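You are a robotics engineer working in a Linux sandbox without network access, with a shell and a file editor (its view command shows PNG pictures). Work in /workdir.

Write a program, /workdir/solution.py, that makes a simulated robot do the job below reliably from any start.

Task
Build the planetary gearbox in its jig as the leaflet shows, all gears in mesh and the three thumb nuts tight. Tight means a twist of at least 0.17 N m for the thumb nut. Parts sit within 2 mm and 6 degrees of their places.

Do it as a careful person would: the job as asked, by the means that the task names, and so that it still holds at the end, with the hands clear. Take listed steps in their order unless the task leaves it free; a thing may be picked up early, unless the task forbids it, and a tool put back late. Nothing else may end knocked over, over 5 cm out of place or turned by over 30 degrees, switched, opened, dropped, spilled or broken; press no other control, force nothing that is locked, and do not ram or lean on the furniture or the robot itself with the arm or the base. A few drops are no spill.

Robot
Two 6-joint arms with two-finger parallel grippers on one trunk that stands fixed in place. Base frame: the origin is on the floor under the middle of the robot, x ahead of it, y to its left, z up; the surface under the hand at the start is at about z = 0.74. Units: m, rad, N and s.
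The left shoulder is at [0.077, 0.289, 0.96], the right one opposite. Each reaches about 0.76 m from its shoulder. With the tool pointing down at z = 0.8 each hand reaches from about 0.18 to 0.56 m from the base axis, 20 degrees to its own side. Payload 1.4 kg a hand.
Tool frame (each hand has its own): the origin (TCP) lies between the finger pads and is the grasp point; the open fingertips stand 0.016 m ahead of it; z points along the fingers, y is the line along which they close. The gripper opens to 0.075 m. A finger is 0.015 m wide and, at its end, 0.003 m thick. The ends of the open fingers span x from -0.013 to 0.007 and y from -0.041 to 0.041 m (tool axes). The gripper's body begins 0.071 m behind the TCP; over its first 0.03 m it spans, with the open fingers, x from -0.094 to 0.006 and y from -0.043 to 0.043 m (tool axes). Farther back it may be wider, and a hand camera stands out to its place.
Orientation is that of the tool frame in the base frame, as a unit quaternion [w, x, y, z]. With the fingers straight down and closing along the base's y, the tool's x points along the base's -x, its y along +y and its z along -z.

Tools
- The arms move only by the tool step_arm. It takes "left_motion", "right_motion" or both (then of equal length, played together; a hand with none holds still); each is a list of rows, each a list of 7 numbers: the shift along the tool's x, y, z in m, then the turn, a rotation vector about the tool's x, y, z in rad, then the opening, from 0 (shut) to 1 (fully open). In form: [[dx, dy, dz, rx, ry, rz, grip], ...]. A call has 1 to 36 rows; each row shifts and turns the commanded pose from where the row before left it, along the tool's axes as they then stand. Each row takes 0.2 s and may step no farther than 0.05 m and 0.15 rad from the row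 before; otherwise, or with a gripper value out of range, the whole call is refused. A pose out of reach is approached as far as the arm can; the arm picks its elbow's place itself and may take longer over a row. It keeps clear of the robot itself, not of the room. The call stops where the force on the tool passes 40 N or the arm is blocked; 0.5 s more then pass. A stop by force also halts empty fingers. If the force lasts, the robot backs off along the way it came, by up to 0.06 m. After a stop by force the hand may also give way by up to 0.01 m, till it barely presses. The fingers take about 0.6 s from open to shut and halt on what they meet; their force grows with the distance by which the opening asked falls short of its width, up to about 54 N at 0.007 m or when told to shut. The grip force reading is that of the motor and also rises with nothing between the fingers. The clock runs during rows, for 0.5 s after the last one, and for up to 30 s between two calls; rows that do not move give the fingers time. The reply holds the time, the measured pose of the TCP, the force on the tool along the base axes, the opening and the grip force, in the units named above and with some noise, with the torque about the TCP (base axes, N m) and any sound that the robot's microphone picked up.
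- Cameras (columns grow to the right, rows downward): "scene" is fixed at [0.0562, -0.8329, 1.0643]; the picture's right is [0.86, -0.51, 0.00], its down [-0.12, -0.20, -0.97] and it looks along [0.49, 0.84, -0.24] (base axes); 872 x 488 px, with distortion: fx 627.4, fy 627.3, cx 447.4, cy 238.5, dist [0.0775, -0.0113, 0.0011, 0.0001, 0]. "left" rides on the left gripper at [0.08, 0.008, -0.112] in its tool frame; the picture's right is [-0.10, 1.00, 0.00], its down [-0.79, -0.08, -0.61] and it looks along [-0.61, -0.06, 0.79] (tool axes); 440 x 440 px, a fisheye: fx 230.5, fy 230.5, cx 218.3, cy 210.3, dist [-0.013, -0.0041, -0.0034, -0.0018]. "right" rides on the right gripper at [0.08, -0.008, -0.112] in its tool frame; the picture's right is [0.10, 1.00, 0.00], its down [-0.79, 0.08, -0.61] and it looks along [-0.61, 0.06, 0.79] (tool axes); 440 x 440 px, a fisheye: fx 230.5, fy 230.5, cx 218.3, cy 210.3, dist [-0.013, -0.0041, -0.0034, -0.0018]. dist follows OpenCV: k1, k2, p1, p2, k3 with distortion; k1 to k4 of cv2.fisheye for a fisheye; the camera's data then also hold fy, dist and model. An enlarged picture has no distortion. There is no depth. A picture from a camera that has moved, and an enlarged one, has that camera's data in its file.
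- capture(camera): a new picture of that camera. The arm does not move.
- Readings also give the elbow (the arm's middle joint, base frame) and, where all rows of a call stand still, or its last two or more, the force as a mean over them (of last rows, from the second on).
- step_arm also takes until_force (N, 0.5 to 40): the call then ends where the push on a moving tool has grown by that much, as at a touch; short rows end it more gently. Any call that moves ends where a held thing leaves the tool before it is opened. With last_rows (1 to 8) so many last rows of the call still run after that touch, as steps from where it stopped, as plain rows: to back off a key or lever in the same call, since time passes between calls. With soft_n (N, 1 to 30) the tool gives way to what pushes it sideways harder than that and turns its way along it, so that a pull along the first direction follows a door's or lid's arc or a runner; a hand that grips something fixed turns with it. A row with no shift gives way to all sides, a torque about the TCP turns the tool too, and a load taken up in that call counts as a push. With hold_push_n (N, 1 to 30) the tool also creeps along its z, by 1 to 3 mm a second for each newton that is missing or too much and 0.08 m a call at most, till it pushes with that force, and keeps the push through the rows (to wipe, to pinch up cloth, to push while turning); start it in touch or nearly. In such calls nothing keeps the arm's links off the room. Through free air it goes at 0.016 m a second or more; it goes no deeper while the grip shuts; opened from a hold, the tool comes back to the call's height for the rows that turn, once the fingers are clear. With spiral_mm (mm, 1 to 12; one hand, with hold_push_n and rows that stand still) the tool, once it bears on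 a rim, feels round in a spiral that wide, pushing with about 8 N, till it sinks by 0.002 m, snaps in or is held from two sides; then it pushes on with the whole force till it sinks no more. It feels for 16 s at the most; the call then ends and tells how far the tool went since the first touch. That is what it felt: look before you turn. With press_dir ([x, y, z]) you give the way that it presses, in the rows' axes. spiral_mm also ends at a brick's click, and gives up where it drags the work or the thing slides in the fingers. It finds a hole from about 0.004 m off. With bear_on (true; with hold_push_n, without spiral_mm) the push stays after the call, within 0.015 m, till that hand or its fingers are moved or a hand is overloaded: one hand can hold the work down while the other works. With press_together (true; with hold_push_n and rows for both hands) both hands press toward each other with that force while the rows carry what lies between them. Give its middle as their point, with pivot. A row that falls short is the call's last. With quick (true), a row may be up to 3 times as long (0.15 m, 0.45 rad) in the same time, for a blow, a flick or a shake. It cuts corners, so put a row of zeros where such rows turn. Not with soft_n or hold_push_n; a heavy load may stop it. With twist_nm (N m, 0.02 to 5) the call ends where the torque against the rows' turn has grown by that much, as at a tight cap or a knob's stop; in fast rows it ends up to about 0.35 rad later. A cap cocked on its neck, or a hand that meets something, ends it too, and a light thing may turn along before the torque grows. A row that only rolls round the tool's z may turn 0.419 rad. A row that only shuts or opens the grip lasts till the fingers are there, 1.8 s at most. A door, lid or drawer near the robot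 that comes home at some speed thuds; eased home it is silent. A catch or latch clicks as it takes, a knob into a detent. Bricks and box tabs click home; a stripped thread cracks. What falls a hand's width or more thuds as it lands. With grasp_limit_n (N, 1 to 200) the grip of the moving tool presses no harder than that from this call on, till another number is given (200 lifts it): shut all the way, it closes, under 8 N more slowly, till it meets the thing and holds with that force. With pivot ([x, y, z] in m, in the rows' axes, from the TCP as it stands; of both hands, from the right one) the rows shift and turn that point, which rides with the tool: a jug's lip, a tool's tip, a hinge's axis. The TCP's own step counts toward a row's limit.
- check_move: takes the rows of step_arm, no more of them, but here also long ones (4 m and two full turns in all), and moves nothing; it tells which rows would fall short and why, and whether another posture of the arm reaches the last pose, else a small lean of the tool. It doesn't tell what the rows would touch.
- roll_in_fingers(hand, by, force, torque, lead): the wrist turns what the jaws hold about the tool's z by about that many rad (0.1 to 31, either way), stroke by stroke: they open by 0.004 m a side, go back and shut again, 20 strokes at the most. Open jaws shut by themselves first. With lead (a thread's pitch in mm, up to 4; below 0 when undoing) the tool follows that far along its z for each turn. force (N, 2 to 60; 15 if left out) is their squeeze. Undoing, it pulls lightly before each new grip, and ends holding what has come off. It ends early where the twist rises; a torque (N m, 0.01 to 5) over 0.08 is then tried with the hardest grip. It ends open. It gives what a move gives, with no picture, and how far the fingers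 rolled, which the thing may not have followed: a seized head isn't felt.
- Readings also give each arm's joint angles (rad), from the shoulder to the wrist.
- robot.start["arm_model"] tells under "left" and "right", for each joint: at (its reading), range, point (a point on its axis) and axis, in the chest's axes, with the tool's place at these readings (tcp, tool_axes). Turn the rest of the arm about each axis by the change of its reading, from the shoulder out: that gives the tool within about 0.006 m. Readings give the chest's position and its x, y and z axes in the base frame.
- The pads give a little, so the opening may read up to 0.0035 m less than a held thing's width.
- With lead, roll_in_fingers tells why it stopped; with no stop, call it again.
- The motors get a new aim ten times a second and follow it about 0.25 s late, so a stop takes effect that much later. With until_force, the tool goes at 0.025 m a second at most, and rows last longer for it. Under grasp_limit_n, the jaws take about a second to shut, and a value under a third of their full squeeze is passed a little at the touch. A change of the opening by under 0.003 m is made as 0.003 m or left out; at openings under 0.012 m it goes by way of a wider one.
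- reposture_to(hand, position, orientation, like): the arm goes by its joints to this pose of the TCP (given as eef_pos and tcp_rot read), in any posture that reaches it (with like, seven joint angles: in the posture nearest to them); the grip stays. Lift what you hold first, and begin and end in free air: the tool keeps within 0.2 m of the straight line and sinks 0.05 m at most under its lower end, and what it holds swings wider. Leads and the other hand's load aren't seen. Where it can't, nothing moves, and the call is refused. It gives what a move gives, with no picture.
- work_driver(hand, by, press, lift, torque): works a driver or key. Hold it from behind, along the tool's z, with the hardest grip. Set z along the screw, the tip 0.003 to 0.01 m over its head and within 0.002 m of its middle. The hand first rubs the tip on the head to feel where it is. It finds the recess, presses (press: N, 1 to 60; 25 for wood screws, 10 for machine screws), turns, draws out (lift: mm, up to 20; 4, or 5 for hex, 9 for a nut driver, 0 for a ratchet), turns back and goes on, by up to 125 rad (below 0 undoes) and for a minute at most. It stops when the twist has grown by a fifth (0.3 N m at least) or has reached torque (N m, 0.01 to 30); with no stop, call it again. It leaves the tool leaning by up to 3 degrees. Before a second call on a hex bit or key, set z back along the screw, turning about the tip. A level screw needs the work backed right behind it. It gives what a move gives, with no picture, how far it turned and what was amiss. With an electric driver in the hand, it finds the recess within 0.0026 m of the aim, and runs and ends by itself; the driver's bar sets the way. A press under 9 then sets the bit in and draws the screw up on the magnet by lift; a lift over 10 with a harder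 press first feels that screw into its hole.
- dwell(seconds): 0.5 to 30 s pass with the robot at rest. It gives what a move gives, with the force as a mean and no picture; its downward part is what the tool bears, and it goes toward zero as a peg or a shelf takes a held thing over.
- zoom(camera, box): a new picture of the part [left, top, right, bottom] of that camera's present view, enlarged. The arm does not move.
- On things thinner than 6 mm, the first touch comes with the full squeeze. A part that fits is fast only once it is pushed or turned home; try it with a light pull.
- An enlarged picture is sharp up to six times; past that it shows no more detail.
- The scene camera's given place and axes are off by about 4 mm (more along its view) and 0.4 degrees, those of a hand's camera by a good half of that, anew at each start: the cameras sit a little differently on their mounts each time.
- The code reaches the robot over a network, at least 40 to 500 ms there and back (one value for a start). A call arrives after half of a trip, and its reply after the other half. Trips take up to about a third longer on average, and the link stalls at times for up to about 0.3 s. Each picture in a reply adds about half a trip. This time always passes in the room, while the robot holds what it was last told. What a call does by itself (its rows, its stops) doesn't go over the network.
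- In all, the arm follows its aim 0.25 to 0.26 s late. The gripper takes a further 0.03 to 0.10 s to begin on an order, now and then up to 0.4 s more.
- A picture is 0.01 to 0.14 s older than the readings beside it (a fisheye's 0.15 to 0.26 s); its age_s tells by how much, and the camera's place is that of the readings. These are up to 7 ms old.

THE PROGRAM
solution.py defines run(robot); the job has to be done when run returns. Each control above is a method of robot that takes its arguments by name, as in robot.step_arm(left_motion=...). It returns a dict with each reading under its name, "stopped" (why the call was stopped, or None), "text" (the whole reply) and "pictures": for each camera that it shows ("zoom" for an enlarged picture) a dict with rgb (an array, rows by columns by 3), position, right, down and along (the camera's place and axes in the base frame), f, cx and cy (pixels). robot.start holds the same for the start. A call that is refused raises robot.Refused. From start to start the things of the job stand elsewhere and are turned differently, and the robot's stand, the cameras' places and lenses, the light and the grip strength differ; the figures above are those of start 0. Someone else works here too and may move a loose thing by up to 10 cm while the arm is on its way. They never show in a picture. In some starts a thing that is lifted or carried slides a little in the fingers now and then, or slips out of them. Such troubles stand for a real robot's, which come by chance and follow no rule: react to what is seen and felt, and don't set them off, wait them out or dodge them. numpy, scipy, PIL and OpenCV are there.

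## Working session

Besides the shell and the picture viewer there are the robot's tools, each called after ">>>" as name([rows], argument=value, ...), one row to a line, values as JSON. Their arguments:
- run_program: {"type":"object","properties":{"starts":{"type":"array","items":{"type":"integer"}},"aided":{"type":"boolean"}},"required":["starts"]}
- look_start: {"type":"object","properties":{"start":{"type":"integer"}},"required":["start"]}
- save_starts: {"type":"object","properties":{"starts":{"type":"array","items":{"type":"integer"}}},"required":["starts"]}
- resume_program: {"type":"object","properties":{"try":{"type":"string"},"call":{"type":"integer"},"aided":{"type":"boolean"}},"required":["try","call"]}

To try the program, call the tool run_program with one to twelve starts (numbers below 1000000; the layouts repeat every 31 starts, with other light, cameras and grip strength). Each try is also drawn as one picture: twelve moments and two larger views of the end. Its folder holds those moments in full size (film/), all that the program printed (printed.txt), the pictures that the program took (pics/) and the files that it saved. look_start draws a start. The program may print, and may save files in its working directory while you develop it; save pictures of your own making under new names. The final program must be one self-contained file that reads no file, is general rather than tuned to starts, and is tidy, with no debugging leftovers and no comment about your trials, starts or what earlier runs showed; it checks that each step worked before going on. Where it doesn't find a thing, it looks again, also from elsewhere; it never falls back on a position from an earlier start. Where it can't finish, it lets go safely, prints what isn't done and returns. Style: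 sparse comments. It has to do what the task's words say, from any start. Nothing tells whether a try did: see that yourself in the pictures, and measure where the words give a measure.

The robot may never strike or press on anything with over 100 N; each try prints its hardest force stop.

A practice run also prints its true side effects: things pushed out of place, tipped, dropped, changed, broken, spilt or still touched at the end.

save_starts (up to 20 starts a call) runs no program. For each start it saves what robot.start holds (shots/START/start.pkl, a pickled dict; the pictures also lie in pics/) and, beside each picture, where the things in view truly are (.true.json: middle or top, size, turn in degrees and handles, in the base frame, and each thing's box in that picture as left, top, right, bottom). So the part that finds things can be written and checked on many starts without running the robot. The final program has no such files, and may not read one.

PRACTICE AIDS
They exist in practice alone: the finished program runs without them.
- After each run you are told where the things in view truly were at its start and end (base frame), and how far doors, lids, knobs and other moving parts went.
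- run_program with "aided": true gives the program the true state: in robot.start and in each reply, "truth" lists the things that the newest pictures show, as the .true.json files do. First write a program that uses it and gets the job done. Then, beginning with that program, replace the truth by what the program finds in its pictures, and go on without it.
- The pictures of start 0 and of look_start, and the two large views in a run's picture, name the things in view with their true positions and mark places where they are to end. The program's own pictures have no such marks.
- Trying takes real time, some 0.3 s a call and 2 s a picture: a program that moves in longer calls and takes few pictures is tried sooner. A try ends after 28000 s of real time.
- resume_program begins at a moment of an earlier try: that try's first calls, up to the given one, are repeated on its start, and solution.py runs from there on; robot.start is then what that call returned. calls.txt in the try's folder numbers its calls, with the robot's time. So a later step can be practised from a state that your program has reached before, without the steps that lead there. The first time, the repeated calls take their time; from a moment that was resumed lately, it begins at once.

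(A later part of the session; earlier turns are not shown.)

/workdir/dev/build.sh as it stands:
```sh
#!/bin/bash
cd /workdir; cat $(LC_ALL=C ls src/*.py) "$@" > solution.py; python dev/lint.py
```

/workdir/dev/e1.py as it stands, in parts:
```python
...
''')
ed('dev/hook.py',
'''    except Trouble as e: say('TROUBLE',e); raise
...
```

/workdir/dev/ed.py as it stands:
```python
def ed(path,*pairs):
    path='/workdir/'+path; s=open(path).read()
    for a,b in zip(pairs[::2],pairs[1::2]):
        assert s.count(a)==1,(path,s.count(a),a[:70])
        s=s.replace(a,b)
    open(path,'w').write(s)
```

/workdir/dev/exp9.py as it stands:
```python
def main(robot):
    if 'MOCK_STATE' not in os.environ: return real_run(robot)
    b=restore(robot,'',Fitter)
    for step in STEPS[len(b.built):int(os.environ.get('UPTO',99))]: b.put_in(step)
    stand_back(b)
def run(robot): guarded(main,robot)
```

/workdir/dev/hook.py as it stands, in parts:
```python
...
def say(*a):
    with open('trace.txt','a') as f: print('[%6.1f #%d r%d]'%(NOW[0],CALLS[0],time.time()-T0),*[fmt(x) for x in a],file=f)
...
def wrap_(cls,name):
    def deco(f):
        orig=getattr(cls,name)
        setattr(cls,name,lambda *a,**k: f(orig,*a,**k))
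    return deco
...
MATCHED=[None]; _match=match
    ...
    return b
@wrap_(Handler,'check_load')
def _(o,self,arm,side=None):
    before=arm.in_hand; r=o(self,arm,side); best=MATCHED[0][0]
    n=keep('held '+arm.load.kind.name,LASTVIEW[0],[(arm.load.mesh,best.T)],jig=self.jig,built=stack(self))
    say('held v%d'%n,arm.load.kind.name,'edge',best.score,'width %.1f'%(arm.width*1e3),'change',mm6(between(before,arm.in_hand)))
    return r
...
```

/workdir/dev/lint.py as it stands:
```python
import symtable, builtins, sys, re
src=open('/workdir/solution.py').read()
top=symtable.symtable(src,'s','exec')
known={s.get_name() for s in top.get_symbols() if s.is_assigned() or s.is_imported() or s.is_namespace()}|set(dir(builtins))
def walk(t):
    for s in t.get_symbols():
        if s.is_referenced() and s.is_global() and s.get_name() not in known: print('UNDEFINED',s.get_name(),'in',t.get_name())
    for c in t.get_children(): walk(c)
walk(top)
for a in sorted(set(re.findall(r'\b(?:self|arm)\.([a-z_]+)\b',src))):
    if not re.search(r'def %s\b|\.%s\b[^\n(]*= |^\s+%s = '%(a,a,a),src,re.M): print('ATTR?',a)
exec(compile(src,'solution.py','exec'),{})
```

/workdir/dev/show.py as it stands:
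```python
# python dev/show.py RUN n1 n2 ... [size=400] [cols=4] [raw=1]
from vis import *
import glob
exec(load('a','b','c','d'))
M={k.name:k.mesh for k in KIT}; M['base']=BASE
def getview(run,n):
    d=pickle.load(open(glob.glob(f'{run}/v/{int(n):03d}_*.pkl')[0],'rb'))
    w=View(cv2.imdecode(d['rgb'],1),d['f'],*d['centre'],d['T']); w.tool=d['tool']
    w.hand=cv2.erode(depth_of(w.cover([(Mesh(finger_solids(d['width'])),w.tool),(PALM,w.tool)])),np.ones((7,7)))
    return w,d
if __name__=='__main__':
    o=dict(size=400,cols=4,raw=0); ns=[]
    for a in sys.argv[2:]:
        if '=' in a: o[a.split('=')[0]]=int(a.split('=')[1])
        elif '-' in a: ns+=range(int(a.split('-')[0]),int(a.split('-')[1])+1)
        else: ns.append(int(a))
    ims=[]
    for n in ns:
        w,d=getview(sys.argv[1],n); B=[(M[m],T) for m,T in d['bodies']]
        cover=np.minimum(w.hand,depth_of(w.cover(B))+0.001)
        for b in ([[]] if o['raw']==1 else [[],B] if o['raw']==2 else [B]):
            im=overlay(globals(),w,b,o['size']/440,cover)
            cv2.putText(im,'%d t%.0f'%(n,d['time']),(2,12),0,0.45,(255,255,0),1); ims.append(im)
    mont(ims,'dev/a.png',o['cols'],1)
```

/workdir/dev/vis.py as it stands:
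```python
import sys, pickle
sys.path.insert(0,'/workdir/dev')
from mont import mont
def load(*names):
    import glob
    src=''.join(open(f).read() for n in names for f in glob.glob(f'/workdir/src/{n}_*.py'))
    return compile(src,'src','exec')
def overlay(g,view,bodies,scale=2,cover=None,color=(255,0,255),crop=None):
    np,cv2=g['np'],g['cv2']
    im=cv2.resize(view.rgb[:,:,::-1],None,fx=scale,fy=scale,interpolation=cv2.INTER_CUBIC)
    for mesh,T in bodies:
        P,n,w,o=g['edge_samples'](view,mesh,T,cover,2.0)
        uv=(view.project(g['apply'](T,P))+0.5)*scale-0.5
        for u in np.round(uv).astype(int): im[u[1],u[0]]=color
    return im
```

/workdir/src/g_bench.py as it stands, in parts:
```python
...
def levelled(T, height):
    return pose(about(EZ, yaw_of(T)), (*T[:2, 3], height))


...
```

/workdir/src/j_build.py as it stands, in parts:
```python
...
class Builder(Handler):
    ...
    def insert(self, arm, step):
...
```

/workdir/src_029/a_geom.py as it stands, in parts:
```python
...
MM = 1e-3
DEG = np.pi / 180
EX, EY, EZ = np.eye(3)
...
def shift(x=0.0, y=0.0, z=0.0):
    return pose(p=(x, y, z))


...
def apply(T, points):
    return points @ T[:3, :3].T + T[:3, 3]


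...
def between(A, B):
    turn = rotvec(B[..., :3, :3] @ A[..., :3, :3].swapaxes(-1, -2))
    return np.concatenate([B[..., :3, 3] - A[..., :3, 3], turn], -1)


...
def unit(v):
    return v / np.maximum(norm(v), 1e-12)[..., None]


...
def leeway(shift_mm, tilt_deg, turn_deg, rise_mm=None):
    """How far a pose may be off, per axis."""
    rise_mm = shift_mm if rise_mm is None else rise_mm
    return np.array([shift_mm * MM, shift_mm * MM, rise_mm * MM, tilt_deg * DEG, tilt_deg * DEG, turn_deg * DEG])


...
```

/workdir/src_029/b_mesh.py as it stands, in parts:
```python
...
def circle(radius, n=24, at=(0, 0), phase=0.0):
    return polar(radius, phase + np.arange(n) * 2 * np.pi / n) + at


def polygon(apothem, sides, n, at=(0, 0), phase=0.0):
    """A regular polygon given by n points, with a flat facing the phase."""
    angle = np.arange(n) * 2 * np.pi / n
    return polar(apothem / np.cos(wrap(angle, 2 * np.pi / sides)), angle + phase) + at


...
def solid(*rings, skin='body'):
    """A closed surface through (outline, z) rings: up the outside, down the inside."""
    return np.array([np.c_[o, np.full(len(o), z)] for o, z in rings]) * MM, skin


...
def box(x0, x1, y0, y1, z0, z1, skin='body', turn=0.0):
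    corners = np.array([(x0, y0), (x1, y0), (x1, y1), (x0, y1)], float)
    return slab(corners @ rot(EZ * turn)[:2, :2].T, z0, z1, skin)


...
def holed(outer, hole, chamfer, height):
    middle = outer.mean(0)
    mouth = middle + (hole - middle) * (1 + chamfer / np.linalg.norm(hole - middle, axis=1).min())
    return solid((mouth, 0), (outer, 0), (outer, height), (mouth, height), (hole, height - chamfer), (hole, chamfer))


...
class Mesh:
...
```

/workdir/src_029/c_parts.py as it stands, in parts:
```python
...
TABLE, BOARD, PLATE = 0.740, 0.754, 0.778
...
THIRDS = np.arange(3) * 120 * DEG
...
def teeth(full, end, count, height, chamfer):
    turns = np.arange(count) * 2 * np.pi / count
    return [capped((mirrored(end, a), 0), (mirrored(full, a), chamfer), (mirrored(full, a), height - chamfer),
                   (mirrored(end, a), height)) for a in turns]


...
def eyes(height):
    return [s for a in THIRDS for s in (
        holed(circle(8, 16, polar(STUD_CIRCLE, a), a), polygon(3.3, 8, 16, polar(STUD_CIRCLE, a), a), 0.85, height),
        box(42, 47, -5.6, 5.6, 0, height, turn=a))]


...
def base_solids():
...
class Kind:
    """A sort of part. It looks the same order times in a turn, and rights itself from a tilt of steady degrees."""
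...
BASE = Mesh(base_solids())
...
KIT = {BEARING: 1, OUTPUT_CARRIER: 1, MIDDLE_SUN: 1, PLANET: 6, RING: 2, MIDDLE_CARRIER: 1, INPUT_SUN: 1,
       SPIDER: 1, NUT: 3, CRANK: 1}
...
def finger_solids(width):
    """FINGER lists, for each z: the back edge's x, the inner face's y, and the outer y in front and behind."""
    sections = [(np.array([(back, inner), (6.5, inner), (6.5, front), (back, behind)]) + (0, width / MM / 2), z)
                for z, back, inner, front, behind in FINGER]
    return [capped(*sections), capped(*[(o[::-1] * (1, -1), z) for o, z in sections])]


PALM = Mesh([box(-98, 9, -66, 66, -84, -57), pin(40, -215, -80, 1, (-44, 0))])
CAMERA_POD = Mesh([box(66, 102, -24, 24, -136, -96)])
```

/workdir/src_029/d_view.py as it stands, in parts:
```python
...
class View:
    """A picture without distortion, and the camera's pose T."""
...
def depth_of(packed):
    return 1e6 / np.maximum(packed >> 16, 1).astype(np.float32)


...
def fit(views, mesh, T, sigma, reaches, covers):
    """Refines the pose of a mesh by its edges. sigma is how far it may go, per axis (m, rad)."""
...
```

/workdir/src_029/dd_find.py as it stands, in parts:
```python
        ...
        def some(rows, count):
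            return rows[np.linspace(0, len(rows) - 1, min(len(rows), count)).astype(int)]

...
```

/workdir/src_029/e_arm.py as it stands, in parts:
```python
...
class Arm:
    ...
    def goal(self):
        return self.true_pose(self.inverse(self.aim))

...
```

```bash
cd /workdir/dev; python - <<'E'
from ed import ed
ed('dev/hook.py',
'''    before=arm.in_hand; r=o(self,arm,side); best=MATCHED[0][0]
''','''    before=arm.in_hand; r=o(self,arm,side); best=CRED[0]
    if best is not MATCHED[0][0]: say(' NOT CREDIBLE',MATCHED[0][0].score,'n %d'%MATCHED[0][0].count)
''',
'''@wrap_(Handler,'check_load')
''','''CRED=[None]; _cred=credible
def credible(*a):
    CRED[0]=_cred(*a); return CRED[0]
@wrap_(Bench,'free_fingers')
def _(o,self,arm,relief):
    z=arm.goal[2,3]; w=arm.width; o(self,arm,relief)
    if arm.goal[2,3]>z+1e-4: say(' FREE FINGERS',(arm.goal[2,3]-z)*1e3,w*1e3,arm.opening*1e3)
@wrap_(Handler,'check_load')
''')
E
cd ..; dev/build.sh dev/hook.py dev/exp9.py; export OMP_NUM_THREADS=1; (timeout 560 python dev/mock.py runs/029_start181/state_s.pkl a 2>&1 | tail -5 &  timeout 560 python dev/mock.py runs/029_start164/state_12.pkl b 2>&1 | tail -5; wait); grep -E "STEP|FREE|CRED|TROUBLE|CRASH|NO JIG|END" mock/a/trace.txt | cut -c1-110 | head -50; echo; grep -E "STEP|FREE|CRED|TROUBLE|CRASH|NO JIG|END|TIGHT" mock/b/trace.txt | cut -c1-110 | head -40
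```

```text
ATTR? told
done 950.9000000000576 117.541697207
done 1196.000000000105 175.332569855
[   0.5 #77 r0] === STEP 0 bearing
[  17.0 #98 r4] === STEP 1 output carrier
[  38.0 #120 r10] === STEP 2 middle sun
[  59.0 #143 r16] === STEP 3 planet
[  78.5 #165 r21] === STEP 4 planet
[  97.2 #187 r27] === STEP 5 planet
[ 116.7 #209 r32] === STEP 6 ring
[ 118.6 #210 r33]  FREE FINGERS 13.48 34.27 75.00
[ 141.6 #237 r40] === STEP 7 middle carrier
[ 164.2 #260 r46] === STEP 8 input sun
[ 184.1 #282 r52] === STEP 9 planet
[ 206.1 #305 r57] === STEP 10 planet
[ 231.7 #329 r64] === STEP 11 planet
[ 275.0 #365 r72] === STEP 12 ring
[ 299.3 #393 r80] === STEP 13 spider
[ 325.3 #416 r85] === STEP 14 thumb nut
[ 576.6 #597 r110] === STEP 15 thumb nut
[ 824.3 #773 r131] === STEP 16 thumb nut
[ 842.1 #784 r134] TROUBLE the thumb nut cannot be put in as it is held
[1131.0 #1017 r162] TROUBLE a thumb nut cannot be gripped
[1132.3 #1019 r163] NO JIG v476 edge 0.00 n 0 change None
[1133.8 #1023 r164] NO JIG v479 edge 0.00 n 0 change None
[1135.3 #1027 r164] NO JIG v482 edge 0.00 n 0 change None
[1137.4 #1028 r164] TROUBLE the gearbox does not show in its jig
[1142.8 #1033 r165] NO JIG v484 edge 0.00 n 0 change None
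[1168.7 #1060 r168] === STEP 17 crank
[1196.0 #1084 r176] END cpu 175.33

[   0.5 #608 r0] === STEP 13 spider
[   1.8 #609 r0]  FREE FINGERS 5.28 75.10 44.00
[  23.1 #631 r4] === STEP 14 thumb nut
[ 261.7 #797 r28] TIGHT
[ 263.6 #798 r28] === STEP 15 thumb nut
[ 528.6 #999 r54] TIGHT
[ 530.5 #1000 r54] === STEP 16 thumb nut
[ 902.5 #1398 r108] TIGHT
[ 910.7 #1407 r109] TIGHT
[ 918.9 #1416 r110] TIGHT
[ 920.8 #1417 r110] === STEP 17 crank
[ 950.9 #1441 r118] END cpu 117.54
```

```bash
cd /workdir; awk '/^\[ *(82[4-9]|8[3-5][0-9])\./' mock/a/trace.txt | cut -c1-150 | head -30; echo ...; awk '/^\[ *(112[4-9]|113[0-9]|114[0-4])\./' mock/a/trace.txt | cut -c1-150 | tail -32
```

```text
[ 824.3 #773 r131] CHECKPOINT 15 773
[ 824.3 #773 r131] === STEP 16 thumb nut
[ 824.3 #773 r131] PICK thumb nut right lean 49 in part 49 tilt 1 w 24.20 slack 0.72
[ 831.9 #776 r132] identify v365 thumb nut OK edge 0.59 col 0.98 n 472 tilt 1 [-99.8 -281.4 -16.4] low 754.0
[ 834.7 #778 r132]  lower [0.0 0.0 17.0 -0.0 -0.0 0.0] -> [0.0 0.0 0.0 -0.0 -0.0 0.0] F [0.0 0.0 0.0]
[ 835.4 #779 r132]  picked width 23.4 [0.0 0.0 0.0 -0.0 -0.0 0.0] [0.0 0.0 0.0]
[ 835.4 #779 r132]  goal [52.0 0.0 50.9 0.0] drop 0.00 lean 49 slack 0.40
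[ 842.1 #781 r132] jig v366 edge 0.77 n 192 change [0.0 -0.0 -0.1 0.0 0.1 0.0]
[ 842.1 #782 r133] jig v367 edge 0.81 n 448 change [0.0 -0.0 -0.0 -0.0 -0.0 -0.0]
[ 842.1 #783 r133]  ranged v368 by -0.6 edge 0.53 n 32 miss 0.1 angle 99
[ 842.1 #783 r133] held v369 thumb nut edge 0.57 width 23.4 change [0.2 -0.1 -0.5 0.9 -0.0 0.6]
[ 842.1 #784 r133] review v370 middle c [-0.1 -0.1 20.7 29.9] input su [-0.0 -0.1 25.1 -60.8] planet [-20.7 12.1 25.3 -44.5] planet [21.0 11.9 25.3 13
[ 842.1 #784 r134] TROUBLE the thumb nut cannot be put in as it is held
[ 842.1 #784 r134] SET DOWN thumb nut
[ 845.0 #786 r134] held v371 thumb nut edge 0.56 width 23.4 change [-0.3 0.0 0.5 0.1 0.0 0.1]
[ 849.5 #788 r135] held v372 thumb nut edge 0.56 width 23.4 change [0.0 0.0 -0.0 -1.2 -0.0 -0.9]
[ 850.8 #789 r135]  lower [0.0 -0.0 15.0 0.0 0.0 0.0] -> [0.0 -0.0 0.0 -0.0 0.0 0.0] F [0.0 0.0 0.0]
[ 850.8 #789 r135]  release tilt 4 lean 45
[ 852.9 #791 r136] identify v373 thumb nut OK edge 0.61 col 0.85 n 386 tilt 0 [-110.6 -20.0 -16.7] low 753.9
[ 852.9 #791 r136] PICK thumb nut left lean 49 in part 49 tilt 0 w 24.20 slack 0.98
[ 859.1 #794 r137] identify v374 thumb nut OK edge 0.60 col 0.88 n 478 tilt 0 [-110.6 -20.0 -16.6] low 753.9
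...
[1124.3 #1007 r161] JIG JUMP v470 edge 0.00 n 0 change [-7.7 -1.1 0.7 -0.1 0.0 -0.1]
[1124.3 #1008 r161] JIG JUMP v471 edge 0.79 n 361 change [8.3 1.1 -0.9 0.1 -0.0 -0.5]
[1124.3 #1009 r162] NUT v472 0.69 z 43.57 [-0.0 0.2] tilt 0.0 jig [570.8 26.0]
[1125.8 #1011 r162] JIG JUMP v473 edge 0.00 n 0 change [-9.1 -1.0 -0.9 0.0 -0.0 0.0]
[1125.8 #1012 r162] JIG JUMP v474 edge 0.64 n 432 change [17.1 1.9 0.3 0.1 0.0 -0.5]
[1125.8 #1013 r162] NUT v475 0.42 z 44.42 [-0.0 0.3] tilt 0.0 jig [561.8 25.0]
[1131.0 #1017 r162] TROUBLE a thumb nut cannot be gripped
[1131.0 #1017 r163] SCREW left pitch 56 range 22 -74 [52.0 0.0 44.4]
[1132.3 #1019 r163] NO JIG v476 edge 0.00 n 0 change None
[1132.3 #1020 r163] JIG JUMP v477 edge 0.66 n 490 change [17.2 2.0 0.1 0.1 -0.0 -0.5]
[1132.3 #1021 r163] NUT v478 0.29 z 45.48 [-0.0 0.0] tilt 0.1 jig [561.8 25.0]
[1133.8 #1023 r164] NO JIG v479 edge 0.00 n 0 change None
[1133.8 #1024 r164] JIG JUMP v480 edge 0.66 n 490 change [17.2 2.0 0.1 0.1 -0.0 -0.5]
[1133.8 #1025 r164] NUT v481 0.29 z 45.48 [-0.1 0.0] tilt 0.1 jig [561.8 25.0]
[1135.3 #1027 r164] NO JIG v482 edge 0.00 n 0 change None
[1137.4 #1028 r164] TROUBLE the gearbox does not show in its jig
[1139.9 #1031 r165] JIG JUMP v483 edge 0.73 n 467 change [17.2 2.1 0.1 0.1 -0.0 -0.5]
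[1139.9 #1031 r165] SCREW left pitch 56 range 19 -69 [52.0 0.0 44.4]
[1142.8 #1033 r165] NO JIG v484 edge 0.00 n 0 change None
[1142.8 #1034 r166] jig v485 edge 0.83 n 401 change [0.1 0.0 -0.1 0.0 -0.0 -0.0]
[1142.8 #1035 r166] NUT v486 0.57 z 44.39 [-0.3 -0.2] tilt 0.3 jig [579.0 27.1]
```

```bash
cd /workdir; grep -E "SCREW|JUMP|NO JIG" mock/a/trace.txt | cut -c1-120 | tail -22 | head -12; grep -h -E "\] (jig|JIG JUMP) v" runs/029*/trace.txt | python -c "
import sys,re,numpy as np
R=np.array([[float(x) for x in re.search(r'edge (\S+) n (\d+)',l).groups()] for l in sys.stdin])
print(len(R),np.percentile(R[:,1],[0,0.1,0.5,1,2,5,50]),np.percentile(R[:,0],[0,0.1,0.5,1,2,5,10,50]))"; OMP_NUM_THREADS=1 python dev/show.py mock/a 467 470 473 471 size=330
```

```text
[ 348.9 #439 r91] SCREW right pitch 42 range 86 -26 [-26.0 -45.0 50.9]
[ 597.2 #620 r115] SCREW left pitch 35 range 35 -85 [-26.0 45.0 50.9]
[ 877.0 #815 r141] SCREW left pitch 56 range 19 -69 [52.0 0.0 50.9]
[1124.3 #1007 r161] JIG JUMP v470 edge 0.00 n 0 change [-7.7 -1.1 0.7 -0.1 0.0 -0.1]
[1124.3 #1008 r161] JIG JUMP v471 edge 0.79 n 361 change [8.3 1.1 -0.9 0.1 -0.0 -0.5]
[1125.8 #1011 r162] JIG JUMP v473 edge 0.00 n 0 change [-9.1 -1.0 -0.9 0.0 -0.0 0.0]
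[1125.8 #1012 r162] JIG JUMP v474 edge 0.64 n 432 change [17.1 1.9 0.3 0.1 0.0 -0.5]
[1131.0 #1017 r163] SCREW left pitch 56 range 22 -74 [52.0 0.0 44.4]
[1132.3 #1019 r163] NO JIG v476 edge 0.00 n 0 change None
[1132.3 #1020 r163] JIG JUMP v477 edge 0.66 n 490 change [17.2 2.0 0.1 0.1 -0.0 -0.5]
[1133.8 #1023 r164] NO JIG v479 edge 0.00 n 0 change None
[1133.8 #1024 r164] JIG JUMP v480 edge 0.66 n 490 change [17.2 2.0 0.1 0.1 -0.0 -0.5]
2817 [ 53.     63.344  79.08  109.32  127.    236.6   454.   ] [0.09    0.19816 0.46    0.47    0.51    0.56    0.58    0.7    ]
```

View /workdir/dev/a.png

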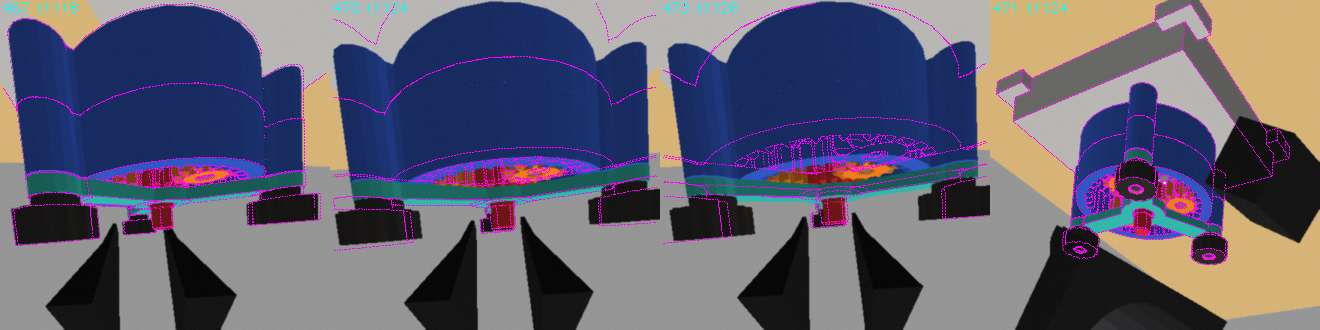

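```bash
cd /workdir; cat src/b_mesh.py; sed -n 1,164p src/c_parts.py
```

```text
# ---------------------------------------------------------------- meshes (sizes in mm)

def circle(radius, n=24, at=(0, 0), phase=0.0):
    return polar(radius, phase + np.arange(n) * 2 * np.pi / n) + at


def polygon(apothem, sides, n, at=(0, 0), phase=0.0):
    """A regular polygon given by n points, with a flat facing the phase."""
    angle = np.arange(n) * 2 * np.pi / n
    return polar(apothem / np.cos(wrap(angle, 2 * np.pi / sides)), angle + phase) + at


def mirrored(half, turn=0.0):
    half = np.array(half, float)
    return np.vstack([half * (1, -1), half[::-1]]) @ rot(EZ * turn)[:2, :2].T


def solid(*rings, skin='body'):
    """A closed surface through (outline, z) rings: up the outside, down the inside."""
    return np.array([np.c_[o, np.full(len(o), z)] for o, z in rings]) * MM, skin


def capped(*rings, skin='body'):
    first, last = [(o * 0 + o.mean(0), z) for o, z in (rings[0], rings[-1])]
    return solid(first, *rings, last, skin=skin)


def turned(profile, at=(0, 0), skin='body', n=24):
    return solid(*[(circle(r, n, at), z) for r, z in profile], skin=skin)


def slab(outline, z0, z1, skin='body'):
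    return capped((outline, z0), (outline, z1), skin=skin)


def box(x0, x1, y0, y1, z0, z1, skin='body', turn=0.0):
    corners = np.array([(x0, y0), (x1, y0), (x1, y1), (x0, y1)], float)
    return slab(corners @ rot(EZ * turn)[:2, :2].T, z0, z1, skin)


def pin(radius, z0, z1, chamfer, at=(0, 0), skin='steel'):
    return turned([(0, z0), (radius, z0), (radius, z1 - chamfer), (radius - chamfer, z1), (0, z1)], at, skin)


def holed(outer, hole, chamfer, height):
    middle = outer.mean(0)
    mouth = middle + (hole - middle) * (1 + chamfer / np.linalg.norm(hole - middle, axis=1).min())
    return solid((mouth, 0), (outer, 0), (outer, height), (mouth, height), (hole, height - chamfer), (hole, chamfer))


def ragged(counts):
    """For groups of the given sizes: each member's group and its place in it."""
    group = np.repeat(np.arange(len(counts)), counts)
    return group, np.arange(len(group)) - np.repeat(np.cumsum(counts) - counts, counts)


class Mesh:
    def __init__(self, solids):
        points, quads, edges, sides, skins, rounded = [], [], [], [], [], []
        for rings, skin in solids:
            r, n = rings.shape[:2]
            i = np.arange(r * n).reshape(r, n)
            after, above = np.roll(i, -1, 1), np.roll(i, -1, 0)
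            base = sum(map(len, points))
            points.append(rings.reshape(-1, 3))
            quads.append(base + np.stack([i, after, np.roll(after, -1, 0), above], -1).reshape(-1, 4))
            edges += [base + np.stack([i, other], -1).reshape(-1, 2) for other in (after, above)]
            sides += [base + np.stack([i, np.roll(i, 1, axis)], -1).reshape(-1, 2) for axis in (0, 1)]
            skins += [skin] * (r * n)
            rounded += [False] * (r * n) + [n > 10] * (r * n)
        self.points, self.quads, self.skins = np.vstack(points), np.vstack(quads), np.array(skins)
        corners = self.points[self.quads]
        area = np.cross(corners[:, 2] - corners[:, 0], corners[:, 3] - corners[:, 1]) / 2
        real = np.linalg.norm(area, axis=1) > 1e-11
        self.normals, self.middles = unit(area) * real[:, None], corners.mean(1)
        edges, sides = np.vstack(edges), np.vstack(sides)
        bend = np.einsum('ij,ij->i', self.normals[sides[:, 0]], self.normals[sides[:, 1]])
        length = np.linalg.norm(self.points[edges[:, 0]] - self.points[edges[:, 1]], axis=1)
        keep = (length > 1e-5) & (bend < 0.9999) & real[sides].all(1)
        self.edges, self.sides = edges[keep], sides[keep]
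        self.sharp = (bend < np.where(rounded, 0.55, 0.85))[keep]
        self.middle = self.points.mean(0)
        self.radius = np.linalg.norm(self.points - self.middle, axis=1).max()

    def surface(self, spacing):
        """Points all over the surface, one to each cube of that size."""
        a, b, c, d = self.points[self.quads].transpose(1, 0, 2)
        across, along = (np.ceil(np.maximum(np.linalg.norm(p, axis=1), np.linalg.norm(q, axis=1)) / spacing * 1.3).astype(int) + 1
                         for p, q in ((b - a, c - d), (d - a, c - b)))
        k, place = ragged(across * along)
        u = (place % across[k] / np.maximum(across[k] - 1, 1))[:, None]
        v = (place // across[k] / np.maximum(along[k] - 1, 1))[:, None]
        points = (a[k] * (1 - u) + b[k] * u) * (1 - v) + (d[k] * (1 - u) + c[k] * u) * v
        return points[np.unique(np.round(points / spacing) @ (1, 1e4, 1e8), return_index=True)[1]]


# ---------------------------------------------------------------- the kit

TABLE, BOARD, PLATE = 0.740, 0.754, 0.778
BOARD_SIZE = 0.135, 0.35      # half its depth and half its width
TABLE_EDGE = -0.222           # from the jig's middle
THIRDS = np.arange(3) * 120 * DEG
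STUD_CIRCLE, PIN_CIRCLE = 52, 24
STUD_TOP = 54 * MM


def teeth(full, end, count, height, chamfer):
    turns = np.arange(count) * 2 * np.pi / count
    return [capped((mirrored(end, a), 0), (mirrored(full, a), chamfer), (mirrored(full, a), height - chamfer),
                   (mirrored(end, a), height)) for a in turns]


def gear(height):
    full = [(8.8, 1.38), (10.75, 1.6), (11.96, 1.36), (13.6, 0.47)]
    end = [(8.8, 0.8), (10.25, 0.58), (11.26, 0.43), (12.53, 0.24)]
    return teeth(full, end, 12, height, 1.2) + [holed(circle(9.54), polygon(3.11, 12, 24), 0.7, height)]


def hexagon(apothem, z0, z1, chamfer):
    outline = circle(apothem / np.cos(30 * DEG), 6, phase=30 * DEG)
    return capped((outline, z0), (outline, z1 - chamfer), (outline * (1 - chamfer / apothem), z1))


def carrier_arms():
    return [s for a in THIRDS for s in (slab(mirrored([(8.5, 6), (27.5, 6), (30.5, 3)], a), 0, 4.45),
                                        pin(3, 3, 16.2, 1.15, polar(PIN_CIRCLE, a)))]


def eyes(height):
    return [s for a in THIRDS for s in (
        holed(circle(8, 16, polar(STUD_CIRCLE, a), a), polygon(3.3, 8, 16, polar(STUD_CIRCLE, a), a), 0.85, height),
        box(42, 47, -5.6, 5.6, 0, height, turn=a))]


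def ring_solids(height=19.3):
    outer, root = (circle(r, 36, phase=5 * DEG) for r in (44.6, 38.45))
    return (teeth([(34.36, 0.72), (39, 2.07)], [(35.5, 0.2), (39, 1.2)], 36, height, 1.45) + eyes(height)
            + [solid((root, 0), (outer, 0), (outer, height), (root, height))])


def nut_solids():
    knob, core = circle(1, 84) * (11.92 + 0.58 * np.cos(np.arange(84) * np.pi / 3))[:, None], circle(4.3, 84)
    return [solid((core, 4.1), (knob, 4.1), (knob, 14), (core, 14)),
            turned([(4.3, 0), (7.3, 0), (7.3, 5), (4.3, 5)]),
            turned([(3.9, -0.05), (4.4, -0.05), (4.4, 14.05), (3.9, 14.05), (3.2, 13.3), (3.2, 0.7)], skin='brass'),
            turned([(3.15, 0.9), (3.5, 0.9), (3.5, 13.1), (3.15, 13.1)], skin='steel')]


def base_solids():
    square = circle(1, 48)
    square *= 62 / np.abs(square).max(1, keepdims=True)
    bore = [(circle(r, 48), z) for r, z in ((14.7, 0), (14.15, -0.6), (14.15, -6), (7.8, -6), (7.8, -23.7))]
    blocks = [box(*xy, -23.7, -15.3, turn=k * 90 * DEG) for k in range(4)
              for xy in ((62.3, 70.2, 48.4, 70.2), (48.4, 62.8, 62.3, 70.2))]
    studs = [pin(2.8, 0, STUD_TOP / MM, 1, polar(STUD_CIRCLE, a)) for a in THIRDS]
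    return [solid((square, -23.7), (square, 0), *bore)] + blocks + studs


class Grip:
    """Where two pads can hold a part: the middle, the closing line, the width and the heights they touch."""

    def __init__(self, at, angle, width, low, high, cost=0.0):
        self.at, self.angle, self.cost = np.array(at) * MM, angle * DEG, cost
        self.width, self.low, self.high = width * MM, low * MM, high * MM


class Kind:
    """A sort of part. It looks the same order times in a turn, and rights itself from a tilt of steady degrees."""

    def __init__(self, name, colour, solids, order, grips, steady, flips=False):
        self.name, self.colour, self.mesh, self.order, self.grips = name, colour, Mesh(solids), order, grips
        self.steady = steady * DEG
        self.colours = {skin: shade for skin, shade in (('body', colour), ('brass', 'brass')) if skin in self.mesh.skins}
        self.bottom, self.top = self.mesh.points[:, 2].min(), self.mesh.points[:, 2].max()
        self.turns = spin(2 * np.pi * np.arange(order) / order)
        self.flips, self.over = flips, pose(rot(EX * np.pi), EZ * self.top)
        self.symmetries = np.concatenate([self.turns, self.turns @ self.over]) if flips else self.turns
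        self.cloud = self.mesh.surface(1 * MM)
        self.grasps = self.aspects = None

    def upward(self, T):
        return T @ self.over if self.flips and T[2, 2] < 0 else T


def across(at, angle, *sizes, **cost):
    return [Grip(at, angle + half, *sizes, **cost) for half in (0, 180)]


def all_round(at, angles, *sizes, **cost):
    return [Grip(at, angle, *sizes, **cost) for angle in angles]


def carrier_grips(by_one_arm, by_two_pins):
    return (across((9.25, 0), 0, 42.5, 0, 4.45) + across((6, 10.4), -30, 47.6, 4.45, 15, cost=by_two_pins)
            + across((17, 0), 90, 12, 0, 4.45, cost=by_one_arm) + all_round((PIN_CIRCLE, 0), range(0, 360, 30), 6, 4.45, 15.4, cost=5))


BASE = Mesh(base_solids())
STANDS = Mesh([pin(radius, -24, height - 24, 0.3, at) for at, radius, height in (
    ((-26, -112), 6, 5), ((73, -150), 9.5, 21), ((-15, -198), 10, 10), ((-15, -198), 4.5, 18),
    ((60.5, -283), 11.5, 11.3), ((60.5, -283), 4.5, 19.3))])
BEARING = Kind('bearing', 'blue', [
    turned([(12.5, 0), (13.5, 0), (14, 0.5), (14, 7.5), (13.5, 8), (12.5, 8)], skin='steel', n=36),
    turned([(6.7, 0), (8.4, 0), (8.4, 8), (6.7, 8), (6.05, 7.35), (6.05, 0.65)], skin='steel', n=36),
    turned([(8.2, 0.2), (12.7, 0.2), (12.7, 7.8), (8.2, 7.8)], n=36)], 24, [Grip((0, 0), 0, 28, 0, 8)], 50, flips=True)
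OUTPUT_CARRIER = Kind('output carrier', 'green', carrier_arms() + [
    slab(circle(12, 20), 0, 4.45), pin(2.5, 3, 14.75, 1.1),
    turned([(0, -20), (4.9, -20), (5.9, -19), (5.9, 1), (0, 1)])], 3,
    carrier_grips(3, 6) + all_round((0, 0), range(0, 120, 20), 5, 4.45, 14)
    + all_round((0, 0), range(0, 120, 20), 11.8, -19, 0, cost=0.5), 50)
MIDDLE_SUN = Kind('middle sun', 'yellow', gear(13) + [hexagon(6, 9, 18, 0.8), pin(2.5, 17, 28, 1)], 6,
                  [Grip((0, 0), a, 26.5, 0, 13) for a in (15, 45)], 42)
PLANET = Kind('planet', 'orange', gear(12), 12, [Grip((0, 0), 15, 26.5, 0, 12)], 48, flips=True)
RING = Kind('ring', 'blue', ring_solids(), 3,
            [g for a in range(20, 101, 10) for g in across(polar(39.5, a * DEG), a, 10.2, 0, 19.3)], 25, flips=True)
MIDDLE_CARRIER = Kind('middle carrier', 'white', carrier_arms() + [holed(circle(12), polygon(6.17, 6, 24), 0.8, 4.45)], 3,
                      carrier_grips(0.5, 0.5), 30)
INPUT_SUN = Kind('input sun', 'red', gear(13) + [pin(6.05, 9, 21.4, 0.3, skin='body'), hexagon(5, 20, 32, 1)], 6,
                 [Grip((0, 0), a, 26.5, 0, 13) for a in (15, 45)] + [Grip((0, 0), 0, 10, 21.4, 31, cost=1.0)], 38)
SPIDER = Kind('spider', 'teal', eyes(5.5) + [holed(circle(14.6), polygon(6.3, 12, 24), 0.9, 5.5)]
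              + [box(10, 44.5, -7, 7, 0, 5.5, turn=a) for a in THIRDS], 3,
              [g for r in (22, 27, 33) for g in across((r, 0), 90, 14, 0, 5.5, cost=r / 30)], 25, flips=True)
NUT = Kind('thumb nut', 'black', nut_solids(), 14, [Grip((0, 0), 180 / 14, 24.2, 4.1, 14)], 30)
CRANK = Kind('crank', 'purple', [
    holed(circle(10.5, phase=30 * DEG), polygon(5.2, 6, 24, phase=30 * DEG), 0.8, 10),
    slab(mirrored([(8, 6.5), (32.1, 6.5), (36.1, 3.1)]), 0, 6.4), pin(6.27, 5, 29, 1.8, (29, 0), 'body')], 1,
    across((0, 0), 90, 21, 0, 10) + across((16, 0), 90, 13, 0, 6.4, cost=0.5)
    + [g for a in range(0, 180, 20) for g in across((29, 0), a, 12.5, 8, 27, cost=1.5)]
    + [g for side in (-1, 1) for g in across((29, 3.5 * side), 8 * side, 12.5, 8, 27, cost=3)], 22)
KIT = {BEARING: 1, OUTPUT_CARRIER: 1, MIDDLE_SUN: 1, PLANET: 6, RING: 2, MIDDLE_CARRIER: 1, INPUT_SUN: 1,
       SPIDER: 1, NUT: 3, CRANK: 1}


class Part:
    def __init__(self, kind, T):
        self.kind, self.mesh, self.T = kind, kind.mesh, T

    @property
    def middle(self):
        return apply(self.T, self.mesh.middle)


# ---------------------------------------------------------------- the hand's shape, in tool axes

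SPAN = 0.075
FINGER = [(-58, -90, 4.2, 27.8, 20), (-40, -60, 3.2, 20.3, 14), (-27, -45, 2.4, 14.8, 8),
          (-9.3, -29.6, 1.4, 7.4, 5), (6, -14.5, 0.55, 4.6, 3.5), (16, -3.2, 0, 2.9, 2.9)]


def finger_solids(width):
    """FINGER lists, for each z: the back edge's x, the inner face's y, and the outer y in front and behind."""
    sections = [(np.array([(back, inner), (6.5, inner), (6.5, front), (back, behind)]) + (0, width / MM / 2), z)
                for z, back, inner, front, behind in FINGER]
    return [capped(*sections), capped(*[(o[::-1] * (1, -1), z) for o, z in sections])]


PALM = Mesh([box(-98, 9, -66, 66, -84, -57), pin(40, -215, -80, 1, (-44, 0))])
CAMERA_POD = Mesh([box(66, 102, -24, 24, -136, -96)])
```

```bash
cd /workdir/dev; python - <<'E'
from ed import ed
ed('src/c_parts.py',
'''def ring_solids(height=19.3):
    outer, root = (circle(r, 36, phase=5 * DEG) for r in (44.6, 38.45))
    return (teeth([(34.36, 0.72), (39, 2.07)], [(35.5, 0.2), (39, 1.2)], 36, height, 1.45) + eyes(height)
            + [solid((root, 0), (outer, 0), (outer, height), (root, height))])
''','''def ring_wall(height):
    outer, root = (circle(r, 36, phase=5 * DEG) for r in (44.6, 38.45))
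    return eyes(height) + [solid((root, 0), (outer, 0), (outer, height), (root, height))]


def spider_solids():
    hub = holed(circle(14.6), polygon(6.3, 12, 24), 0.9, 5.5)
    return eyes(5.5) + [hub] + [box(10, 44.5, -7, 7, 0, 5.5, turn=a) for a in THIRDS]
''',
'''BASE = Mesh(base_solids())
''','''BASE = Mesh(base_solids())
HOUSING = Mesh(base_solids() + ring_wall(38.8) + [(rings + EZ * 39.1 * MM, skin) for rings, skin in spider_solids()])
''',
'''RING = Kind('ring', 'blue', ring_solids(), 3,
''','''RING = Kind('ring', 'blue', teeth([(34.36, 0.72), (39, 2.07)], [(35.5, 0.2), (39, 1.2)], 36, 19.3, 1.45) + ring_wall(19.3), 3,
''',
'''SPIDER = Kind('spider', 'teal', eyes(5.5) + [holed(circle(14.6), polygon(6.3, 12, 24), 0.9, 5.5)]
              + [box(10, 44.5, -7, 7, 0, 5.5, turn=a) for a in THIRDS], 3,
''','''SPIDER = Kind('spider', 'teal', spider_solids(), 3,
''')
E
cd ..; cat > dev/t53.py <<'E'
import sys,pickle,glob,re,time; sys.path.insert(0,'/workdir/dev')
from feas import *
M={k.name:k.mesh for k in KIT}; M['base']=BASE
def getview(run,n):
    d=pickle.load(open(glob.glob(f'{run}/v/{int(n):03d}_*.pkl')[0],'rb'))
    w=View(cv2.imdecode(d['rgb'],1),d['f'],*d['centre'],d['T']); w.tool=d['tool']
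    w.hand=cv2.erode(depth_of(w.cover([(Mesh(finger_solids(d['width'])),w.tool),(PALM,w.tool),(CAMERA_POD,w.tool)])),np.ones((7,7)))
    return w,d
rng=np.random.default_rng(0)
for run in sorted(glob.glob('runs/029_start1[5678]*')):
    if run[-3:] in('177','184','183'): continue
    L=[m for l in open(f'{run}/trace.txt') for m in [re.search(r'\] (?:jig|JIG JUMP) v(\d+) edge (\S+) n (\d+)',l)] if m]
    few=[m for m in L if int(m[3])<250]; some=[m for m in L[-120:] if int(m[3])>=250]
    for m in few[::max(1,len(few)//5)]+some[::60]:
        w,d=getview(run,m[1]); F=d['bodies'][0][1]; names=[n for n,T in d['bodies']]
        if 'spider' not in names: continue
        cover=np.minimum(w.hand,cv2.erode(depth_of(w.cover([(M[n],T) for n,T in d['bodies'][1:] if n not in('ring','spider')])),np.ones((3,3))))
        ahead=unit((F-w.T)[:3,3]*(1,1,0)); t=time.time()
        fs=[fit([w],HOUSING,shift(*ahead*s*MM)@levelled(F,PLATE),leeway(6,0.5,1.5,2.5),(12,8,5,3),[cover]) for s in (0,-4,4)]
        f=max(fs,key=lambda f:f.score); nut=np.array([0.052,0,0.048])
        print(run[-3:],m[1],m[2],m[3],'|',' '.join('%.2f'%f.score for f in fs),'n %d'%f.count,np.round((apply(f.T,nut)-apply(F,nut))*1e3,1),np.round(between(F,f.T)[3:]/DEG,1),'%.2fs'%((time.time()-t)/3))
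E
OMP_NUM_THREADS=1 python dev/t53.py
```

```text
155 303 0.70 208 | 0.68 0.68 0.68 n 636 [ 0.1 -0.2 -0.2] [ 0.  0. -0.] 0.04s
155 420 0.64 151 | 0.68 0.67 0.68 n 783 [ 0.1 -0.3 -0.1] [ 0.1 -0.2 -0. ] 0.06s
155 425 0.70 222 | 0.73 0.73 0.70 n 626 [-0.1 -0.4 -0.2] [ 0.1 -0.1 -0.2] 0.05s
155 426 0.71 216 | 0.68 0.67 0.68 n 604 [-0.2  0.  -0.1] [-0.1 -0.3  0.1] 0.04s
155 485 0.62 242 | 0.61 0.60 0.61 n 565 [ 0.2  0.4 -0.7] [-0.3  0.  -0.1] 0.03s
155 314 0.73 304 | 0.70 0.70 0.70 n 867 [ 0.1 -0.  -0.4] [0.1 0.1 0. ] 0.06s
155 407 0.61 319 | 0.62 0.62 0.62 n 767 [ 0.1 -0.6 -0.3] [ 0.3 -0.1  0. ] 0.05s
160 395 0.61 249 | 0.56 0.56 0.56 n 586 [ 0.6 -0.3 -0.9] [-0.1  0.2 -0.1] 0.03s
160 471 0.64 80 | 0.62 0.62 0.63 n 437 [ 0.1 -0.3 -0.4] [-0.1  0.2 -0.2] 0.04s
160 495 0.73 107 | 0.61 0.62 0.25 n 450 [ 0.1 -0.2 -0.4] [-0.1  0.2 -0.1] 0.03s
160 513 0.74 115 | 0.62 0.61 0.26 n 434 [ 0.1 -0.2 -0.5] [-0.   0.2 -0.1] 0.03s
160 534 0.60 65 | 0.59 0.59 0.22 n 472 [-3.  -0.5 -0.5] [-0.1  0.2 -0.3] 0.03s
160 558 0.75 126 | 0.64 0.64 0.28 n 416 [ 0.1 -0.1 -0.4] [-0.   0.2 -0.1] 0.03s
160 402 0.57 456 | 0.61 0.61 0.61 n 949 [ 0.1  0.1 -0.2] [-0.2  0.1 -0.1] 0.06s
160 550 0.57 319 | 0.58 0.57 0.57 n 914 [ 0.4  0.8 -0.7] [-0.2 -0.1 -0.2] 0.06s
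163 443 0.75 205 | 0.72 0.72 0.30 n 632 [-0.  -0.4 -0.2] [ 0.3 -0.1 -0. ] 0.05s
163 447 0.64 225 | 0.61 0.61 0.23 n 643 [-0.2 -0.4  0.3] [ 0.1 -0.3 -0. ] 0.05s
163 448 0.79 231 | 0.70 0.70 0.70 n 592 [-0.4 -0.1  0. ] [ 0.  -0.4  0.1] 0.05s
163 450 0.71 224 | 0.71 0.72 0.31 n 629 [-0.  -0.4 -0.2] [ 0.4 -0.1  0.1] 0.05s
163 451 0.75 210 | 0.72 0.72 0.32 n 628 [-0.  -0.5 -0.2] [ 0.4 -0.2  0. ] 0.05s
163 485 0.80 238 | 0.67 0.67 0.67 n 610 [-0.3 -0.1  0.2] [ 0.  -0.3  0.1] 0.05s
163 345 0.82 467 | 0.76 0.76 0.75 n 1023 [-0.1 -0.2 -0. ] [ 0.1  0.  -0. ] 0.06s
163 460 0.78 265 | 0.71 0.72 0.49 n 664 [ 0.2 -0.3 -0.5] [ 0.3 -0.   0.1] 0.05s
164 404 0.64 235 | 0.59 0.58 0.58 n 545 [ 0.2 -0.3 -0.1] [ 0.1  0.  -0.1] 0.03s
164 406 0.31 243 | 0.67 0.67 0.66 n 582 [ 0.4  0.1 -0.3] [0.1 0.2 0.2] 0.05s
164 407 0.69 192 | 0.68 0.68 0.67 n 571 [ 0.3  0.1 -0.3] [0.  0.2 0.1] 0.05s
164 488 0.57 92 | 0.66 0.67 0.67 n 691 [0.4 0.1 0.3] [ 0.1 -0.5  0.2] 0.07s
164 492 0.75 240 | 0.68 0.69 0.68 n 625 [-0.1 -0.   0. ] [ 0.1 -0.1  0. ] 0.06s
164 493 0.73 73 | 0.62 0.63 0.29 n 576 [-0.3 -0.7  0.3] [ 0.1 -0.4 -0.4] 0.05s
164 494 0.76 159 | 0.63 0.63 0.28 n 669 [-0.2 -0.   0.1] [-0.1 -0.3  0.1] 0.05s
164 506 0.75 73 | 0.63 0.62 0.28 n 586 [-0.3 -0.6  0.4] [ 0.1 -0.4 -0.3] 0.06s
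164 507 0.76 149 | 0.61 0.61 0.28 n 653 [-0.2  0.1  0.2] [-0.1 -0.3  0.1] 0.06s
164 408 0.73 446 | 0.61 0.61 0.61 n 951 [ 0.  -0.2 -0.2] [0.1 0.1 0. ] 0.06s
164 516 0.59 417 | 0.59 0.58 0.25 n 809 [ 0.3  0.2 -0.2] [0.1 0.3 0.3] 0.05s
165 336 0.68 248 | 0.63 0.63 0.63 n 583 [ 0.1 -0.1 -0.8] [-0. -0. -0.] 0.03s
165 352 0.61 249 | 0.61 0.60 0.48 n 945 [-0.2 -0.  -0.2] [-0.  -0.1 -0.1] 0.06s
165 425 0.62 207 | 0.62 0.62 0.57 n 810 [-0.4  0.1 -0.1] [ 0.  -0.4  0.2] 0.06s
165 429 0.77 243 | 0.70 0.70 0.70 n 613 [-0.4  0.  -0.1] [ 0.1 -0.3 -0.1] 0.05s
165 430 0.70 73 | 0.63 0.63 0.27 n 539 [-0.6 -0.5 -0.3] [ 0.1 -0.2 -0.4] 0.05s
165 440 0.78 231 | 0.71 0.71 0.71 n 603 [-0.3  0.  -0.1] [ 0.1 -0.3 -0.1] 0.05s
165 441 0.71 77 | 0.64 0.64 0.26 n 512 [-0.2 -0.2 -0.4] [-0.  -0.1 -0.2] 0.05s
165 327 0.76 443 | 0.71 0.71 0.71 n 986 [ 0.2 -0.9 -0.6] [-0.  -0.1 -0. ] 0.07s
165 437 0.81 438 | 0.79 0.79 0.79 n 895 [ 0.3 -0.8 -0.7] [ 0.  -0.1  0. ] 0.06s
170 499 0.65 226 | 0.60 0.60 0.60 n 653 [ 0.  -0.1 -0.2] [ 0.1 -0.  -0.2] 0.06s
170 500 0.74 196 | 0.63 0.63 0.29 n 715 [-0.  -0.1 -0.2] [ 0.1  0.  -0.1] 0.06s
170 501 0.82 56 | 0.63 0.64 0.43 n 525 [-0.6  0.   0. ] [ 0.  -0.1 -0. ] 0.06s
170 506 0.58 246 | 0.56 0.56 0.56 n 677 [-0.3  0.2 -0.3] [-0.  -0.1 -0.1] 0.06s
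170 524 0.64 247 | 0.60 0.61 0.60 n 672 [-0.  -0.  -0.3] [ 0.  -0.  -0.1] 0.06s
170 525 0.72 179 | 0.62 0.62 0.28 n 736 [-0.  -0.1 -0.1] [ 0.1 -0.  -0. ] 0.06s
170 526 0.77 55 | 0.61 0.61 0.61 n 527 [0.7 0.  0.1] [-0.  -0.2 -0. ] 0.05s
170 430 0.47 371 | 0.47 0.48 0.26 n 722 [ 0.2 -0.1 -0.3] [-0.   0.1 -0.1] 0.05s
170 556 0.77 427 | 0.71 0.71 0.72 n 885 [ 0.2 -0.4 -0.3] [ 0.   0.1 -0.1] 0.06s
173 262 0.56 204 | 0.50 0.50 0.50 n 931 [ 0.2  0.  -0.1] [-0.2  0.2 -0.1] 0.07s
173 358 0.70 186 | 0.66 0.66 0.67 n 521 [ 0.2 -0.6 -0.5] [ 0.4  0.  -0.1] 0.03s
173 407 0.81 239 | 0.69 0.69 0.69 n 629 [-0.3 -0.4  0. ] [ 0.2 -0.2 -0.1] 0.06s
173 427 0.74 249 | 0.54 0.54 0.54 n 894 [ 0.2  0.2 -0.3] [-0.1  0.  -0. ] 0.06s
173 447 0.72 246 | 0.69 0.69 0.69 n 580 [ 0.  -0.4 -0.4] [ 0.3 -0.1 -0.1] 0.05s
173 295 0.48 305 | 0.55 0.55 0.55 n 836 [ 0.2  0.5 -0.8] [-0.2  0.2  0.1] 0.06s
173 451 0.61 434 | 0.51 0.51 0.51 n 888 [ 0.2  0.2 -0.3] [-0.1  0.  -0.1] 0.06s
180 269 0.64 208 | 0.64 0.65 0.65 n 638 [ 0.2  0.2 -0.5] [-0.2 -0.   0. ] 0.03s
180 332 0.78 183 | 0.59 0.59 0.59 n 953 [ 0.1 -0.1 -0.1] [ 0.  0. -0.] 0.06s
180 340 0.77 186 | 0.68 0.68 0.68 n 555 [ 0.5  0.1 -0.4] [-0.1  0.3 -0.1] 0.03s
180 346 0.77 184 | 0.67 0.67 0.68 n 576 [ 0.5  0.2 -0.3] [-0.2  0.3 -0.1] 0.04s
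180 352 0.79 184 | 0.68 0.68 0.68 n 573 [ 0.5  0.1 -0.4] [-0.1  0.3 -0.1] 0.03s
180 424 0.68 247 | 0.62 0.62 0.62 n 677 [ 0.4  0.2 -0.3] [-0.2  0.2 -0. ] 0.04s
180 379 0.60 427 | 0.61 0.61 0.61 n 935 [ 0.1  0.3 -0.9] [-0.1  0.2  0. ] 0.06s
181 360 0.72 244 | 0.65 0.65 0.65 n 574 [ 0.6 -0.9 -0.8] [ 0.3  0.1 -0.1] 0.04s
181 444 0.75 53 | 0.67 0.67 0.30 n 440 [-2.1 -0.6 -0.1] [ 0.4 -0.2  0.1] 0.03s
181 462 0.84 122 | 0.68 0.69 0.31 n 439 [ 0.2 -0.4 -0.3] [0.4 0.  0.2] 0.04s
181 480 0.81 128 | 0.69 0.70 0.32 n 445 [ 0.2 -0.4 -0.3] [0.4 0.  0.2] 0.03s
181 498 0.83 128 | 0.71 0.71 0.30 n 439 [ 0.2 -0.4 -0.2] [0.4 0.  0.2] 0.04s
181 516 0.82 155 | 0.68 0.68 0.26 n 542 [ 0.1 -0.4 -0.2] [ 0.4 -0.   0.2] 0.05s
181 358 0.63 475 | 0.61 0.61 0.59 n 987 [-0.3  0.1  0.4] [ 0.  -0.2  0.1] 0.07s
181 487 0.68 322 | 0.65 0.65 0.65 n 900 [ 0.5  0.4 -0.5] [-0.  -0.1 -0.1] 0.06s
```

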